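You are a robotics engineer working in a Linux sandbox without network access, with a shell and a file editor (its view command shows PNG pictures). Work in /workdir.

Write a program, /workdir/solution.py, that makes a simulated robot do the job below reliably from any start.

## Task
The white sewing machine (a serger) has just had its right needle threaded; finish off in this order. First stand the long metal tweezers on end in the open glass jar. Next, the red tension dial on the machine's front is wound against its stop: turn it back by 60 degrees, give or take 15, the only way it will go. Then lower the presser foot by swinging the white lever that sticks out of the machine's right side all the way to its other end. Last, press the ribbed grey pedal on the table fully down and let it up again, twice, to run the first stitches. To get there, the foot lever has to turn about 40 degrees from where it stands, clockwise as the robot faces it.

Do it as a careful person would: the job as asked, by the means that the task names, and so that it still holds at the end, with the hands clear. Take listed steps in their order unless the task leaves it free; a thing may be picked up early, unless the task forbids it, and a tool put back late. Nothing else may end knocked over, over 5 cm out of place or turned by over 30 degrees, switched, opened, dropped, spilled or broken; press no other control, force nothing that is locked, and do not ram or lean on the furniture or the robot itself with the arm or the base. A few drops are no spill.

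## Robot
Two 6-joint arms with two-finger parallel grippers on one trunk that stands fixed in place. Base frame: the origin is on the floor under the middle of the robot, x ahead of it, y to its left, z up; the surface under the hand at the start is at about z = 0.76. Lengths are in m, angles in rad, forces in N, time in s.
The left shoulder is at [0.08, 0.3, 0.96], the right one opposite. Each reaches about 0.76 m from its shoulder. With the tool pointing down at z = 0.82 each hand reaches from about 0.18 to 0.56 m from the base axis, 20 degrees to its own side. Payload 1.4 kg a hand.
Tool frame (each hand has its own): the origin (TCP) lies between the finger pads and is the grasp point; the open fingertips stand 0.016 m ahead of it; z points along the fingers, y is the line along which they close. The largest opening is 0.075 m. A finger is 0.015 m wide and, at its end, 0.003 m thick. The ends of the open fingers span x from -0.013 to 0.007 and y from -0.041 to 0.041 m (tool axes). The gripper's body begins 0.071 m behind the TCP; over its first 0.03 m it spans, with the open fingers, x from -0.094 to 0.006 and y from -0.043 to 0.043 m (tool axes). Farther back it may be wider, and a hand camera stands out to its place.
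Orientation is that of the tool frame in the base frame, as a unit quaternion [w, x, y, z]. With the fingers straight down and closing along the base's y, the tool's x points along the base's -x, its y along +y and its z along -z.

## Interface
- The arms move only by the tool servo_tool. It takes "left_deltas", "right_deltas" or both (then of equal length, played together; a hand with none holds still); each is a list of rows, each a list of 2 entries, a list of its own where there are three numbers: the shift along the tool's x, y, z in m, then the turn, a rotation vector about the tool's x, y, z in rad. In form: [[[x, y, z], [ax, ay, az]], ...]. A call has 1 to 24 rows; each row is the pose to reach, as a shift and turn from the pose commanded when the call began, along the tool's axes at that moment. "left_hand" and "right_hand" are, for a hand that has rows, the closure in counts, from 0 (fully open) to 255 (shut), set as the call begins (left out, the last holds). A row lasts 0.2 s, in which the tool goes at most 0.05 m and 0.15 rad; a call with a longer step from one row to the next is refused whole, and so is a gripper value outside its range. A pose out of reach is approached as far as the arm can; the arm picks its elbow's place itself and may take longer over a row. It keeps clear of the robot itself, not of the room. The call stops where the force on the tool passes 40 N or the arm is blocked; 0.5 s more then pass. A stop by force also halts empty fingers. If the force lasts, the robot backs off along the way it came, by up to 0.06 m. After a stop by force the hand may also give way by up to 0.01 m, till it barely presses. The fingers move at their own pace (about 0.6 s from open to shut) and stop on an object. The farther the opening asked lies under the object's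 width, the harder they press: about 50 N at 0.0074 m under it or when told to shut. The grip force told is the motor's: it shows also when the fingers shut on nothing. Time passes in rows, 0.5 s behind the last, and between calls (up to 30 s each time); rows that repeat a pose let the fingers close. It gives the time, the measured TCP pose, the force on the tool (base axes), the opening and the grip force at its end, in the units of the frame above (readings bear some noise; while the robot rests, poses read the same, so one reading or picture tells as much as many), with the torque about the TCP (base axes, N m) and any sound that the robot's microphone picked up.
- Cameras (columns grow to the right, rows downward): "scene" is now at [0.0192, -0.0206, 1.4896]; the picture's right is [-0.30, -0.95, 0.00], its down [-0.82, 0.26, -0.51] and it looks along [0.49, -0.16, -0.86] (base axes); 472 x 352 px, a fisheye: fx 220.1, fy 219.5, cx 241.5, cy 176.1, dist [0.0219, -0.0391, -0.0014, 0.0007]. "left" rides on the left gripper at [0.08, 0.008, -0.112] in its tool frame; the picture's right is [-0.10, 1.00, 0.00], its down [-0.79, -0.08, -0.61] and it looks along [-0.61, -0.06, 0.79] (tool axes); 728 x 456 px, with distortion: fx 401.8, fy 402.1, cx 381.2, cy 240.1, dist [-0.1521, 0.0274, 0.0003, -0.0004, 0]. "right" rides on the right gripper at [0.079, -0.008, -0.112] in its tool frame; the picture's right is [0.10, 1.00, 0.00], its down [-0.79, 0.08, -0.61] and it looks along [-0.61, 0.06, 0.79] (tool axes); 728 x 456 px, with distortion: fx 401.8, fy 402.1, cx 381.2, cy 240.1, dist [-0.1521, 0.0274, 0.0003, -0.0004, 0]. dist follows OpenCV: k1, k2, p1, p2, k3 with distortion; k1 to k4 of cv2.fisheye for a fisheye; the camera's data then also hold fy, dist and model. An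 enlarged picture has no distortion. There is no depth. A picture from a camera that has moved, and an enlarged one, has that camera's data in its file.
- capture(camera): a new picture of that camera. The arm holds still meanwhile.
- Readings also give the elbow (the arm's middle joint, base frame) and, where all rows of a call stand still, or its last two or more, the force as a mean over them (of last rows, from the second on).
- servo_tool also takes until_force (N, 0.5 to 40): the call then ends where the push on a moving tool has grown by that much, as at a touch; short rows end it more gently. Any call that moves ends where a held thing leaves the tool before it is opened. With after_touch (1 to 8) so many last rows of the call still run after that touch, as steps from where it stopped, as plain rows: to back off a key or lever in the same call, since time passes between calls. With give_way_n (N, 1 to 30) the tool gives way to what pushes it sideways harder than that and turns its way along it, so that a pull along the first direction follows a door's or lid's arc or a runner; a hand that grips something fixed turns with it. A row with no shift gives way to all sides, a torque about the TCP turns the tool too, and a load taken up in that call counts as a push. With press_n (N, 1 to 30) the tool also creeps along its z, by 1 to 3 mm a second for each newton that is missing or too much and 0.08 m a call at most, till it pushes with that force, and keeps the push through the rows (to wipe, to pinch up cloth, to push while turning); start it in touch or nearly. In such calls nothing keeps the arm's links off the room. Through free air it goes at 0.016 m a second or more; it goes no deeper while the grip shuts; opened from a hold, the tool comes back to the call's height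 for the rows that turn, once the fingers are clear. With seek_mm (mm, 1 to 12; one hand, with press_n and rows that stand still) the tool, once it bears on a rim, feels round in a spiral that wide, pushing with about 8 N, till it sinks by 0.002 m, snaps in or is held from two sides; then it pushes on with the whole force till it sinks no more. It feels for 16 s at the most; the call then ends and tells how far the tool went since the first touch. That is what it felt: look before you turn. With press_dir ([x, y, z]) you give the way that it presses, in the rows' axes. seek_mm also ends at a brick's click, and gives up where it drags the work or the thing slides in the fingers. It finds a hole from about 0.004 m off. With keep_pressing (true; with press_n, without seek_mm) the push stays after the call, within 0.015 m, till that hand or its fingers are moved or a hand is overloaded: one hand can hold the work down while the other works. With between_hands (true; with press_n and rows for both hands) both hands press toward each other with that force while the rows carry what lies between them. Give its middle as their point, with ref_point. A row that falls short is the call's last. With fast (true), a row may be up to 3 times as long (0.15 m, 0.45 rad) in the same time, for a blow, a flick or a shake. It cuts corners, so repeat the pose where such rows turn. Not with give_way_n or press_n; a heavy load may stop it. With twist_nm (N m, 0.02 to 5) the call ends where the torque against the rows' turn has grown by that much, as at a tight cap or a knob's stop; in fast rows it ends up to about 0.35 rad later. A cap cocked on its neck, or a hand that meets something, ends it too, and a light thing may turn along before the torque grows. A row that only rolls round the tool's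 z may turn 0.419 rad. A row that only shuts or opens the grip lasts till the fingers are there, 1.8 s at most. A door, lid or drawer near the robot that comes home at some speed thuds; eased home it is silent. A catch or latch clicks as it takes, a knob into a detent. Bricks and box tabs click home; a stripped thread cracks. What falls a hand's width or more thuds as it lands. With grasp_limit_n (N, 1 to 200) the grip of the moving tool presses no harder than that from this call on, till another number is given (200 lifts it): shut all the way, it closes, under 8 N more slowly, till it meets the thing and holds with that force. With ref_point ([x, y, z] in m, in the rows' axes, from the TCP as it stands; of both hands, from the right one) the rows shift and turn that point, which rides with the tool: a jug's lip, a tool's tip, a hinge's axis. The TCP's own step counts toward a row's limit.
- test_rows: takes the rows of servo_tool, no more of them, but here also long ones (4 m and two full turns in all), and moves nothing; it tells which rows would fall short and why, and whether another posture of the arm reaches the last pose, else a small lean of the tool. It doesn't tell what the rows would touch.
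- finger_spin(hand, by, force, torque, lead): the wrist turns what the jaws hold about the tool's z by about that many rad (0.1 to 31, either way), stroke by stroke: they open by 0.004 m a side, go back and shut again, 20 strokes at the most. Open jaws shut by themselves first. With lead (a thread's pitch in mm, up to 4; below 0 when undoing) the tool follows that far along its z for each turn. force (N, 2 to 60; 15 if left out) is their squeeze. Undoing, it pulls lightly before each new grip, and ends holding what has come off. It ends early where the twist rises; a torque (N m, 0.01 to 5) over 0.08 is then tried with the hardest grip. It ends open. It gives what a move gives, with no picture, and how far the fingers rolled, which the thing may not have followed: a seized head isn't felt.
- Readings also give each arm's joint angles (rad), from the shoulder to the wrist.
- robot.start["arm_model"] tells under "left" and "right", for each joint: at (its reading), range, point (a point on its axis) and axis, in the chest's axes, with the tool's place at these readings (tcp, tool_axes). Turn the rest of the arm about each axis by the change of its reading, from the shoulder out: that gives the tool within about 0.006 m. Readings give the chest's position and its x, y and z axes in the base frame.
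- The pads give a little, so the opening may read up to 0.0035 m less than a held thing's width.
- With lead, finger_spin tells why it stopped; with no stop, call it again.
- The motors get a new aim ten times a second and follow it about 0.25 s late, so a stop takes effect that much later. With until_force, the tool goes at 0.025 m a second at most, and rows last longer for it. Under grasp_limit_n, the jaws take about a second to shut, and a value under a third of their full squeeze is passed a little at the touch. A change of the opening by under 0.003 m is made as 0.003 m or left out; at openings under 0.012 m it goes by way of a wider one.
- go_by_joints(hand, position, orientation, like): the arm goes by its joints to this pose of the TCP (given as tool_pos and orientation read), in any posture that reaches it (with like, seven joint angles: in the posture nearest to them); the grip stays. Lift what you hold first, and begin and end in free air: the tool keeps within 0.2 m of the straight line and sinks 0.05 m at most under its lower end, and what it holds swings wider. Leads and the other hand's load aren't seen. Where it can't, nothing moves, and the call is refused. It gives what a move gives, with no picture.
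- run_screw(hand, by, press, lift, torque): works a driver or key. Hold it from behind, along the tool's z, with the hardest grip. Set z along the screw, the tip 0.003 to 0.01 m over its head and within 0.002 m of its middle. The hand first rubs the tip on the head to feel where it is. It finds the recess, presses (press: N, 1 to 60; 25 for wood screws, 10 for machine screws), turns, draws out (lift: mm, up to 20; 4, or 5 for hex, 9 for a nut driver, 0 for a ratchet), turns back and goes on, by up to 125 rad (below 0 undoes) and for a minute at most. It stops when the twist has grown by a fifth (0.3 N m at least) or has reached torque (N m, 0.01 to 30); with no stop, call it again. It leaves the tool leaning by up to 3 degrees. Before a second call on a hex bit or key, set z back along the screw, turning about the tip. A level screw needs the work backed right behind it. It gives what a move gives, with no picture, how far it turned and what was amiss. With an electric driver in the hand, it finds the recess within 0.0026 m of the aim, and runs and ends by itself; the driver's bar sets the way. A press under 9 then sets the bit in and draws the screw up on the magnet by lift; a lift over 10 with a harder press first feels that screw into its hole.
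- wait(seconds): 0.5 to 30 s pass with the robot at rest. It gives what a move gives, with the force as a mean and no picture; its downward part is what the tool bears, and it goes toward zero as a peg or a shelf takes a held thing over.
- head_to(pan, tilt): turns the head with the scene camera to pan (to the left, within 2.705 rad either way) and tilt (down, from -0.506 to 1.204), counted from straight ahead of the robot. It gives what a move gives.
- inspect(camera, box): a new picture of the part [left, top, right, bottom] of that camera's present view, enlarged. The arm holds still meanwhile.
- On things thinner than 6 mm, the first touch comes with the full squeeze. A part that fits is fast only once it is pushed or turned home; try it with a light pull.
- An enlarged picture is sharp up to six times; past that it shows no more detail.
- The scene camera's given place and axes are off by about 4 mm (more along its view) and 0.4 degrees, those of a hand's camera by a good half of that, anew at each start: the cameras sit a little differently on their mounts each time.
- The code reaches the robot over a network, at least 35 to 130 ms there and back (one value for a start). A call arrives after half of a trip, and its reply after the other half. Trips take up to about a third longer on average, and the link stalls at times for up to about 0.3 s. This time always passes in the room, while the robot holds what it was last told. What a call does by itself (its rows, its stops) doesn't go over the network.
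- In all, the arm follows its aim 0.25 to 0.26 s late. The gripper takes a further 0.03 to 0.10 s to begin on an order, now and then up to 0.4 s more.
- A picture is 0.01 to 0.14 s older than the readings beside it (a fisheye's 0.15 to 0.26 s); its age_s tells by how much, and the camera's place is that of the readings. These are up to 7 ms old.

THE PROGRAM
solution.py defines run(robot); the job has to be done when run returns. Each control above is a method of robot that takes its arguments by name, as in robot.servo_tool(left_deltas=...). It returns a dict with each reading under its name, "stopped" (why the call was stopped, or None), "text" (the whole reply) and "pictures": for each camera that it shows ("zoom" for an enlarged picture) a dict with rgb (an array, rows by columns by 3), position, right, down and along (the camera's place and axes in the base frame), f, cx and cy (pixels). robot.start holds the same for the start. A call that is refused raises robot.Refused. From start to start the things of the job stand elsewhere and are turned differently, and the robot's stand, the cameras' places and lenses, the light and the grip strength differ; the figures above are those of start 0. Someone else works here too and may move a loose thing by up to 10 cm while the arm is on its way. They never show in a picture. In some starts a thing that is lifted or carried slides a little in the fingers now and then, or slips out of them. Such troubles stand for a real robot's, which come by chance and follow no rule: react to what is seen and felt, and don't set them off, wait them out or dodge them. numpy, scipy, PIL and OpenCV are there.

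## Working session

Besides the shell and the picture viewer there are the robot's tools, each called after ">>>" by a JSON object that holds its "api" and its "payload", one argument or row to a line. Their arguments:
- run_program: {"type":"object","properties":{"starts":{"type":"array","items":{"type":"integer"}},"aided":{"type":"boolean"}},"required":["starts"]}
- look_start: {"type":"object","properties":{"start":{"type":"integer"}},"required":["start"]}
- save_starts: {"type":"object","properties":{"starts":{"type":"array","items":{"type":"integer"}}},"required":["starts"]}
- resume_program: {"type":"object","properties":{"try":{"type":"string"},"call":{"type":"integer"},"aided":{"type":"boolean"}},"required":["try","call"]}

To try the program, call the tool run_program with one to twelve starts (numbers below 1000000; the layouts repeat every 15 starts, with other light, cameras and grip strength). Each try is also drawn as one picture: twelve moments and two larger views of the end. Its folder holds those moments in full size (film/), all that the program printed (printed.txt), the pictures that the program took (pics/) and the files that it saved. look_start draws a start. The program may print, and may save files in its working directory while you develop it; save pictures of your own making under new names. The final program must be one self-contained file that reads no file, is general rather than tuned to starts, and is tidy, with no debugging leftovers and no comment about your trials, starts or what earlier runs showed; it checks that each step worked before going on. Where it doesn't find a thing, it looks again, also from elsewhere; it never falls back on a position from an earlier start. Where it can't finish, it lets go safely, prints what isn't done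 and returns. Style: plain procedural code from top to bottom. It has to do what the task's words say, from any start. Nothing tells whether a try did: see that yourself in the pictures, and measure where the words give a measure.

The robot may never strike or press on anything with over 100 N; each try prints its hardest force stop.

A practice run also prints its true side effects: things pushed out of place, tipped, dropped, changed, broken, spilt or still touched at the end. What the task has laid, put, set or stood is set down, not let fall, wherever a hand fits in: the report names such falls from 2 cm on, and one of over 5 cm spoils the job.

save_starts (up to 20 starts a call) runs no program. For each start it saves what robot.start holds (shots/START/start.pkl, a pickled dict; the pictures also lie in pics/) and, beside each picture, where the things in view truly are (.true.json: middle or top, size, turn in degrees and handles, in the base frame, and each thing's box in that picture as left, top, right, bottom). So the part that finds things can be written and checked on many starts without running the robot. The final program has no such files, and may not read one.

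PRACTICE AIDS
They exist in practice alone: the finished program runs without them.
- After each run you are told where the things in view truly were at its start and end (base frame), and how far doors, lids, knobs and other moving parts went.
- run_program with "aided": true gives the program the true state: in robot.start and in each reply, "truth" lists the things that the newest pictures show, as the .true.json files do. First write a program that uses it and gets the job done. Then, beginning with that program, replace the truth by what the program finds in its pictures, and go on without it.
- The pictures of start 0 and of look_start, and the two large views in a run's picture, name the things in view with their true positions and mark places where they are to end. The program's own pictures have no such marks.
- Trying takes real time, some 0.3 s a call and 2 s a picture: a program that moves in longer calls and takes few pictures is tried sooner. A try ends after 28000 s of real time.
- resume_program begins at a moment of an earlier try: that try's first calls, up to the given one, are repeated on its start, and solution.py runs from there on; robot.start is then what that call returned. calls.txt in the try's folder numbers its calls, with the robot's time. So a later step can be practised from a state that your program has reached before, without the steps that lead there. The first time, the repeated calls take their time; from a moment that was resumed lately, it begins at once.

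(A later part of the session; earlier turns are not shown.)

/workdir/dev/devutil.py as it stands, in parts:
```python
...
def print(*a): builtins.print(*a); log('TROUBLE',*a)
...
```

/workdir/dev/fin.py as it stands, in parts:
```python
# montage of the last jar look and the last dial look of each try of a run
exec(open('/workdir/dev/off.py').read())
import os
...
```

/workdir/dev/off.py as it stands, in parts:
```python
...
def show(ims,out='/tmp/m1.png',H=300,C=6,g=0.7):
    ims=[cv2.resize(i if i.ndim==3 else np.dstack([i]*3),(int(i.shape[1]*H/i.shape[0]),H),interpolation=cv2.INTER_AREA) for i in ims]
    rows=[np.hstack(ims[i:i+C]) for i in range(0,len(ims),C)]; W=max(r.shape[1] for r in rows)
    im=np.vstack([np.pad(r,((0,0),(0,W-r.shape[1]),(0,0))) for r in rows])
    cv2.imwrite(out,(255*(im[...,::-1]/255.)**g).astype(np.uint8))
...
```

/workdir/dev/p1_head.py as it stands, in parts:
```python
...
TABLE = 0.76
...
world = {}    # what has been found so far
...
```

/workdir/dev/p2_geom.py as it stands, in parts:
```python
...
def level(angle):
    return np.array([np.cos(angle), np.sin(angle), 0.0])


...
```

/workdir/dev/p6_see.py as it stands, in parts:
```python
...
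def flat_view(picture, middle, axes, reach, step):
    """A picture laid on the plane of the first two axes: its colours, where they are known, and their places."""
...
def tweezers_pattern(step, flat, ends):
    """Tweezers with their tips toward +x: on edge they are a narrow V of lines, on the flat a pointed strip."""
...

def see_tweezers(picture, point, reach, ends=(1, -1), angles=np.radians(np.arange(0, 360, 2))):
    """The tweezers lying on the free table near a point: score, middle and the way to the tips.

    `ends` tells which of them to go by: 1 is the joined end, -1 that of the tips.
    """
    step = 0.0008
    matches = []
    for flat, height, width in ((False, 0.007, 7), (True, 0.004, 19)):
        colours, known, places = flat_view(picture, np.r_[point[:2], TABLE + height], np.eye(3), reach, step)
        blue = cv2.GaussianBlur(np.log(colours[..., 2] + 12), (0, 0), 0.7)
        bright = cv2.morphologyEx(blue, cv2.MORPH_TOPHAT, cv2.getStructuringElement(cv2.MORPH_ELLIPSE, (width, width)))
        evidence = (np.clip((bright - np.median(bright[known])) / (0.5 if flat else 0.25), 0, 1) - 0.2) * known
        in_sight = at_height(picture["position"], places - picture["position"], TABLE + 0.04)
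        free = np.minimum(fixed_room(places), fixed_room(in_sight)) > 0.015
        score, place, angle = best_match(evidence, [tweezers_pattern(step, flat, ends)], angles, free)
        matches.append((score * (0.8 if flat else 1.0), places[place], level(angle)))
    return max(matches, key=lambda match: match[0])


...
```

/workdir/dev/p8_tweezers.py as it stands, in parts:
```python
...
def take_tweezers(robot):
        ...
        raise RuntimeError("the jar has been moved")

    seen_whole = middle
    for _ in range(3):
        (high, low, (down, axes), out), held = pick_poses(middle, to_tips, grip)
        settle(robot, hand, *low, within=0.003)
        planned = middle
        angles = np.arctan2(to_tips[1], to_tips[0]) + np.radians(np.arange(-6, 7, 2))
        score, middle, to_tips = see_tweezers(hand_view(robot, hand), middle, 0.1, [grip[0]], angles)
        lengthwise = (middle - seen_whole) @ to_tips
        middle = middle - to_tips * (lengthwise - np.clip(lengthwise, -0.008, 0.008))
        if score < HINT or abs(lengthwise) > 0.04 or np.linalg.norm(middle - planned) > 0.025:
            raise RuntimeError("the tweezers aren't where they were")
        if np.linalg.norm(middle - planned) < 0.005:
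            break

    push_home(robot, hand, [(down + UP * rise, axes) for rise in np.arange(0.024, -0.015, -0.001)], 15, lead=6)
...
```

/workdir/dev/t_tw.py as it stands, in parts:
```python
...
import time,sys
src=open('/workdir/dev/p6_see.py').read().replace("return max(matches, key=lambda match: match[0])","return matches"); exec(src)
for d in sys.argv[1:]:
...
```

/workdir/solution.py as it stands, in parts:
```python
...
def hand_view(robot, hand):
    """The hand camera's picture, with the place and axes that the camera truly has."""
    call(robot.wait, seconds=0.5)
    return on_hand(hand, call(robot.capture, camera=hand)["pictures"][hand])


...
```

```bash
cd /workdir; grep -E "tw |pick" runs/034_start80/log.txt | cut -c1-200; cat > /tmp/g.py <<'E'
exec(open('/workdir/dev/off.py').read())
R=pickle.load(open('/workdir/runs/034_start80/REC.pkl','rb'))
r=[r for r in R if r['name']=='tw' and r['more']][0]
world.update(r['world'])
ims=[]
for n in (None,123,172,221):
    p=dict(r['picture'])
    if n: p['rgb']=cv2.imread(f'/workdir/runs/033_start80/pics/{n}_right.png')[...,::-1].copy()
    ev=[]
    _bm=best_match
    def spy(evidence,patterns,angles,allowed=1.0):
        o=_bm(evidence,patterns,angles,allowed); ev.append((evidence,o)); return o
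    best_match=spy
    o=see_tweezers(p,r['point'],0.1,*r['more']); best_match=_bm
    print(n,o,(o[1]-r['point'])*1000)
    col,known,places=flat_view(p,np.r_[r['point'][:2],TABLE+0.007],np.eye(3),0.1,0.0008)
    ims.append((col*known[...,None]).astype(np.uint8))
    for e,(s,pl,a) in ev:
        i=np.dstack([((e+0.2)*255).clip(0,255).astype(np.uint8)]*3); c=np.array(pl[::-1]); d=np.array([np.cos(a),np.sin(a)])
        for k in (0,-94,-40): cv2.circle(i,tuple((c+d*k).astype(int)),3,(255,0,0),1)
        cv2.putText(i,f'{s:.2f}',(3,14),0,0.5,(255,255,0)); ims.append(i)
show(ims,H=300,C=6)
E
python3 /tmp/g.py
```

```text
43s tw reach0.2 0.5 [ 0.2268 -0.031   0.767 ] 115 [0.224, -0.035, 0.764] 115.0
50s tw reach0.13 0.78 [ 0.2252 -0.0302  0.767 ] 116 [0.224, -0.035, 0.764] 115.0
50s pick ('right', (1, 1, 0.25))
106s tw reach0.13 0.65 [ 0.2276 -0.0438  0.767 ] 116 [0.224, -0.035, 0.764] 115.0
106s pick ('right', (1, 1, 0.25))
118s tw low 0.62 [ 0.2244 -0.0406  0.767 ] 116 [0.224, -0.035, 0.764] 115.0
None (0.6194345951080322, array([ 0.224, -0.041,  0.767]), array([-0.438,  0.899,  0.   ])) [-3.2  3.2  0. ]
123 (0.6194422841072083, array([ 0.259, -0.069,  0.767]), array([-0.545,  0.839,  0.   ])) [ 31.2 -25.6   0. ]
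172 (0.5973482728004456, array([ 0.258, -0.068,  0.767]), array([-0.545,  0.839,  0.   ])) [ 30.4 -24.    0. ]
221 (0.6244786977767944, array([ 0.257, -0.067,  0.767]), array([-0.545,  0.839,  0.   ])) [ 29.6 -23.2   0. ]
```

View /tmp/m1.png

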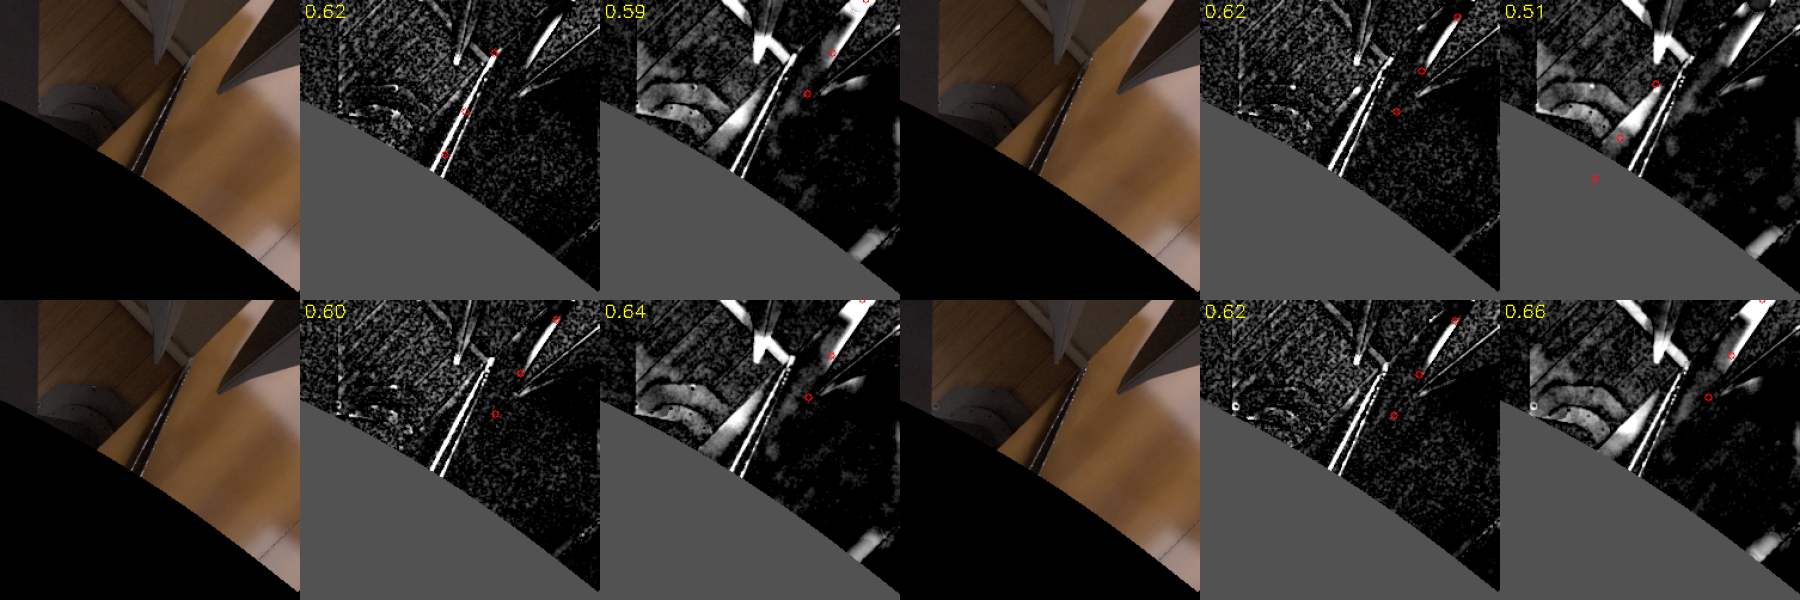

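```bash
cd /workdir; grep -n "HINT" dev/p1_head.py; python3 - <<'E'
import re
p='/workdir/dev/p6_see.py'; s=open(p).read()
s=s.replace('''def see_tweezers(picture, point, reach, ends=(1, -1), angles=np.radians(np.arange(0, 360, 2))):
    """The tweezers lying on the free table near a point: score, middle and the way to the tips.

    `ends` tells which of them to go by: 1 is the joined end, -1 that of the tips.
    """''','''def see_tweezers(picture, point, reach, ends=(1, -1), angles=np.radians(np.arange(0, 360, 2)), spread=np.inf):
    """The tweezers lying on the free table near a point: score, middle and the way to the tips.

    `ends` tells which of them to go by: 1 is the joined end, -1 that of the tips. The score fades
    with the distance from the point, over about `spread`.
    """''')
s=s.replace('''        score, place, angle = best_match(evidence, [tweezers_pattern(step, flat, ends)], angles, free)
''','''        near = np.exp(-(np.linalg.norm((places - point)[..., :2], axis=-1) / spread) ** 2)
        score, place, angle = best_match(evidence, [tweezers_pattern(step, flat, ends)], angles, free * near)
''')
open(p,'w').write(s)
E
cat > /tmp/g.py <<'E'
exec(open('/workdir/dev/off.py').read())
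for f in sorted(glob.glob('/workdir/runs/*/REC.pkl')):
    try: R=pickle.load(open(f,'rb'))
    except Exception: continue
    for r in [r for r in R if isinstance(r,dict) and r.get('name')=='tw' and r.get('more')]:
        world.update(r['world'])
        for n in (None,123,172,221) if '034' in f else (None,):
            p=dict(r['picture'])
            if n: p['rgb']=cv2.imread(f'/workdir/runs/033_start80/pics/{n}_right.png')[...,::-1].copy()
            out=[]
            for sp in (np.inf,0.06,0.045):
                o=see_tweezers(p,r['point'],0.1,*r['more'],spread=sp); d=o[1]-r['point']
                out.append(f"{o[0]:.2f} L{d@o[2]*1000:5.1f} S{np.cross(o[2],d)[2]*1000:5.1f}")
            t=r['truth'].get('tweezers',{}).get('centre')
            if t: d=np.array(t)-r['point']; out.append(f"true L{d@o[2]*1000:5.1f} S{np.cross(o[2],d)[2]*1000:5.1f}")
            print(f.split('/')[-2],n,' | '.join(out))
E
python3 /tmp/g.py
```

```text
68:HINT, SURE = 0.3, 0.55    # match scores at which a thing may be there, and is
019_start17 None 0.57 L -3.0 S  1.4 | 0.57 L -3.0 S  1.4 | 0.57 L -3.0 S  1.4 | true L -3.3 S  1.4
019_start17 None 0.61 L-28.8 S -3.0 | 0.50 L-19.0 S -3.0 | 0.47 L-10.8 S -2.6 | true L  9.0 S  1.8
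019_start17 None 0.63 L-25.3 S -2.1 | 0.53 L-22.2 S -2.3 | 0.49 L-14.0 S -2.1 | true L 12.4 S  2.9
019_start17 None 0.70 L-20.5 S -1.8 | 0.63 L-19.7 S -1.9 | 0.58 L-17.3 S -2.1 | true L 12.4 S  2.7
019_start17 None 0.63 L-21.8 S  0.2 | 0.56 L -8.7 S  1.1 | 0.55 L -7.9 S  1.0 | true L 20.3 S  4.9
019_start37 None 0.90 L -1.7 S -0.6 | 0.90 L -1.7 S -0.6 | 0.90 L -1.7 S -0.6 | true L -0.6 S -1.6
019_start37 None 0.83 L  0.2 S -1.6 | 0.83 L  0.1 S -0.8 | 0.83 L  0.1 S -0.8 | true L -5.3 S -1.4
019_start37 None 0.83 L  1.9 S -1.3 | 0.83 L  1.7 S -0.5 | 0.83 L  1.7 S -0.5 | true L -4.0 S -1.2
019_start37 None 0.81 L -0.3 S -2.5 | 0.81 L  0.1 S -0.8 | 0.81 L  0.1 S -0.8 | true L -5.0 S -2.7
020_start45 None 0.93 L  2.7 S -1.1 | 0.93 L  2.7 S -1.1 | 0.92 L  2.7 S -1.1
020_start46 None 0.88 L  2.3 S  0.6 | 0.87 L  2.3 S  0.6 | 0.87 L  2.3 S  0.6
020_start47 None 0.70 L -2.0 S -2.0 | 0.70 L -2.0 S -2.0 | 0.70 L -2.0 S -2.0
020_start48 None 0.78 L  1.1 S  0.4 | 0.78 L  1.1 S  0.4 | 0.78 L  1.1 S  0.4
020_start49 None 0.95 L -4.8 S -0.7 | 0.94 L -4.8 S -0.7 | 0.93 L -4.8 S -0.7
020_start50 None 0.69 L  2.1 S  0.8 | 0.69 L  2.1 S  0.8 | 0.69 L  2.1 S  0.8
027_start36 None 0.87 L  4.8 S  2.3 | 0.86 L  4.8 S  2.3 | 0.86 L  4.3 S  1.8 | true L  4.4 S  2.7
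027_start36 None 0.91 L  0.0 S  0.0 | 0.91 L  0.0 S  0.0 | 0.91 L  0.0 S  0.0 | true L -0.4 S  0.3
027_start43 None 0.76 L -5.1 S  0.7 | 0.75 L -5.1 S  0.7 | 0.75 L -5.1 S  0.7 | true L -1.4 S  3.1
027_start43 None 0.87 L  0.6 S -0.6 | 0.87 L  0.6 S -0.6 | 0.87 L  0.6 S -0.6 | true L  3.7 S  2.5
027_start47 None 0.67 L  0.3 S -2.5 | 0.67 L  0.3 S -2.5 | 0.67 L  0.3 S -2.5 | true L -3.6 S  3.9
028_start30 None 0.78 L  5.7 S  0.2 | 0.77 L  5.7 S  0.2 | 0.77 L  5.7 S  0.2 | true L  5.5 S -1.5
028_start30 None 0.75 L -0.1 S  0.8 | 0.75 L -0.1 S  0.8 | 0.75 L -0.1 S  0.8 | true L -0.1 S -1.7
028_start37 None 0.90 L  0.0 S -0.0 | 0.90 L  0.0 S -0.0 | 0.90 L  0.0 S -0.0 | true L  0.7 S -0.9
028_start37 None 0.70 L -1.6 S -1.9 | 0.70 L -1.6 S -1.9 | 0.70 L -1.6 S -1.9 | true L -1.8 S -2.5
028_start39 None 0.88 L -2.6 S -1.9 | 0.88 L -2.6 S -1.9 | 0.88 L -2.6 S -1.9 | true L -1.4 S  2.9
034_start80 None 0.62 L  4.3 S  1.5 | 0.62 L  4.3 S  1.5 | 0.61 L  4.3 S  1.5 | true L  9.4 S -0.6
034_start80 123 0.62 L-38.5 S-12.2 | 0.53 L  6.4 S  2.3 | 0.52 L  6.4 S  2.3 | true L  9.5 S -0.5
034_start80 172 0.60 L-36.7 S-12.4 | 0.57 L  6.8 S  1.2 | 0.56 L  6.1 S  1.5 | true L  9.4 S -0.6
034_start80 221 0.62 L-35.6 S-12.2 | 0.54 L 11.0 S  2.7 | 0.53 L 11.0 S  2.7 | true L  9.4 S -0.6
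```

```bash
cd /workdir; python3 - <<'E'
p='/workdir/dev/p6_see.py'; s=open(p).read()
s=s.replace('''angles=np.radians(np.arange(0, 360, 2)), spread=np.inf):''','''angles=np.radians(np.arange(0, 360, 2)), doubt=0.0):''')
s=s.replace('''The score fades
    with the distance from the point, over about `spread`.''','''`doubt` is the part
    of the score that a match loses for lying well off the point.''')
s=s.replace('''        near = np.exp(-(np.linalg.norm((places - point)[..., :2], axis=-1) / spread) ** 2)
''','''        near = 1 - doubt * np.minimum(np.linalg.norm((places - point)[..., :2], axis=-1) / 0.035, 1) ** 2
''')
open(p,'w').write(s)
E
cat > /tmp/g.py <<'E'
exec(open('/workdir/dev/off.py').read())
for f in sorted(glob.glob('/workdir/runs/*/REC.pkl')):
    try: R=pickle.load(open(f,'rb'))
    except Exception: continue
    for r in [r for r in R if isinstance(r,dict) and r.get('name')=='tw' and r.get('more')][:2]:
        world.update(r['world'])
        for n in (None,123,172,221) if '034' in f else (None,):
            p=dict(r['picture'])
            if n: p['rgb']=cv2.imread(f'/workdir/runs/033_start80/pics/{n}_right.png')[...,::-1].copy()
            out=[]; a=r['more'][1].mean(); end=r['more'][0][0]
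            for sh,sp in ((0,0.25),(0.045,0),(0.045,0.25),(0.045,0.35)):
                pt=r['point']+level(a)*sh*end
                o=see_tweezers(p,pt,0.1,*r['more'],doubt=sp); d=o[1]-pt
                out.append(f"{o[0]:.2f} L{d@o[2]*1000:5.1f} S{np.cross(o[2],d)[2]*1000:5.1f}")
            print(f.split('/')[-2],n,end,' | '.join(out))
E
python3 /tmp/g.py
```

```text
019_start17 None 1 0.57 L -3.0 S  1.4 | 0.40 L-17.5 S  2.7 | 0.37 L-16.5 S  3.4 | 0.37 L-16.1 S  1.3
019_start17 None -1 0.51 L-25.4 S -2.9 | 0.60 L 14.0 S -3.8 | 0.57 L 14.0 S -3.8 | 0.56 L 13.2 S -3.7
019_start37 None 1 0.90 L -1.7 S -0.6 | 0.91 L-46.4 S -0.1 | 0.68 L-46.4 S -0.1 | 0.59 L-46.4 S -0.1
019_start37 None 1 0.83 L  0.1 S -0.8 | 0.80 L-25.7 S -0.7 | 0.70 L-25.7 S -0.7 | 0.66 L-24.2 S  0.7
020_start45 None 1 0.93 L  2.7 S -1.1 | 0.60 L-28.4 S -0.1 | 0.51 L-27.6 S  0.0 | 0.47 L-27.5 S -1.0
020_start46 None -1 0.87 L  2.3 S  0.6 | 0.75 L 29.5 S  0.5 | 0.63 L 27.2 S -0.3 | 0.59 L 27.2 S -0.3
020_start47 None 1 0.70 L -2.0 S -2.0 | 0.43 L-35.3 S  0.6 | 0.38 L-17.3 S  0.2 | 0.37 L-17.3 S  0.2
020_start48 None 1 0.78 L  1.1 S  0.4 | 0.68 L-38.3 S  0.6 | 0.54 L-31.8 S  1.0 | 0.48 L-30.7 S  1.6
020_start49 None 1 0.94 L -4.8 S -0.7 | 0.56 L-32.6 S -0.5 | 0.45 L-31.1 S  0.3 | 0.40 L-31.1 S  0.3
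020_start50 None 1 0.69 L  2.1 S  0.8 | 0.54 L-37.6 S  1.1 | 0.41 L -6.1 S -0.1 | 0.41 L -6.1 S -0.1
027_start36 None 1 0.87 L  4.8 S  2.3 | 0.85 L-40.2 S  0.9 | 0.64 L-40.2 S  0.9 | 0.56 L-40.2 S  0.9
027_start36 None 1 0.91 L  0.0 S  0.0 | 0.88 L-45.6 S -0.7 | 0.66 L-45.6 S -0.7 | 0.57 L-45.6 S -0.7
027_start43 None 1 0.75 L -5.1 S  0.7 | 0.76 L-49.8 S  0.9 | 0.57 L-49.8 S  0.9 | 0.49 L-49.8 S  0.9
027_start43 None 1 0.87 L  0.6 S -0.6 | 0.87 L-44.1 S -0.4 | 0.65 L-44.1 S -0.4 | 0.56 L-44.1 S -0.4
027_start47 None 1 0.67 L  0.3 S -2.5 | 0.43 L-27.7 S  1.9 | 0.36 L-26.9 S  1.7 | 0.35 L -9.0 S -5.9
028_start30 None 1 0.77 L  5.7 S  0.2 | 0.48 L-27.1 S  3.5 | 0.41 L-27.1 S  3.5 | 0.39 L 21.1 S  8.5
028_start30 None 1 0.75 L -0.1 S  0.8 | 0.46 L 44.0 S  4.8 | 0.37 L-27.0 S  0.5 | 0.36 L  2.7 S 10.6
028_start37 None 1 0.90 L  0.0 S -0.0 | 0.91 L-45.3 S -0.4 | 0.68 L-45.3 S -0.4 | 0.59 L-45.3 S -0.4
028_start37 None 1 0.70 L -1.6 S -1.9 | 0.42 L-35.8 S -1.1 | 0.36 L -3.2 S-11.6 | 0.35 L -3.2 S-11.6
028_start39 None 1 0.88 L -2.6 S -1.9 | 0.81 L-47.2 S -1.3 | 0.61 L-47.2 S -1.3 | 0.53 L-47.2 S -1.3
034_start80 None 1 0.62 L  4.3 S  1.5 | 0.52 L-36.9 S  0.7 | 0.49 L -7.6 S 10.4 | 0.49 L -7.6 S 10.4
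034_start80 123 1 0.53 L  6.4 S  2.3 | 0.47 L-35.5 S  1.5 | 0.44 L -3.4 S  2.3 | 0.44 L -3.4 S  2.3
034_start80 172 1 0.57 L  6.8 S  1.2 | 0.50 L-36.5 S  1.8 | 0.48 L-11.4 S -0.5 | 0.48 L-11.4 S -0.5
034_start80 221 1 0.55 L 11.0 S  2.7 | 0.52 L-33.3 S  2.9 | 0.44 L-18.0 S  0.7 | 0.44 L -9.0 S  1.2
```

```bash
cd /workdir; python3 - <<'E'
p='/workdir/dev/p8_tweezers.py'; s=open(p).read()
a="see_tweezers(hand_view(robot, hand), middle, 0.1, [grip[0]], angles)"
assert a in s
s=s.replace(a,"see_tweezers(hand_view(robot, hand), middle, 0.1, [grip[0]], angles, doubt=0.25)")
open(p,'w').write(s)
E
cat dev/p[0-9]_*.py > solution.py; python3 -m py_compile solution.py && echo ok; awk 'length>122' solution.py; cp solution.py dev/old/final_v4.py; sed -n '/^def see_tweezers/,/^def see_strip/p' solution.py
```

```text
ok
def see_tweezers(picture, point, reach, ends=(1, -1), angles=np.radians(np.arange(0, 360, 2)), doubt=0.0):
    """The tweezers lying on the free table near a point: score, middle and the way to the tips.

    `ends` tells which of them to go by: 1 is the joined end, -1 that of the tips. `doubt` is the part
    of the score that a match loses for lying well off the point.
    """
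    step = 0.0008
    matches = []
    for flat, height, width in ((False, 0.007, 7), (True, 0.004, 19)):
        colours, known, places = flat_view(picture, np.r_[point[:2], TABLE + height], np.eye(3), reach, step)
        blue = cv2.GaussianBlur(np.log(colours[..., 2] + 12), (0, 0), 0.7)
        bright = cv2.morphologyEx(blue, cv2.MORPH_TOPHAT, cv2.getStructuringElement(cv2.MORPH_ELLIPSE, (width, width)))
        evidence = (np.clip((bright - np.median(bright[known])) / (0.5 if flat else 0.25), 0, 1) - 0.2) * known
        in_sight = at_height(picture["position"], places - picture["position"], TABLE + 0.04)
        free = np.minimum(fixed_room(places), fixed_room(in_sight)) > 0.015
        near = 1 - doubt * np.minimum(np.linalg.norm((places - point)[..., :2], axis=-1) / 0.035, 1) ** 2
        score, place, angle = best_match(evidence, [tweezers_pattern(step, flat, ends)], angles, free * near)
        matches.append((score * (0.8 if flat else 1.0), places[place], level(angle)))
    return max(matches, key=lambda match: match[0])


def see_strip(picture, empty, start, axes, span, half_width, leeway, angles):
```

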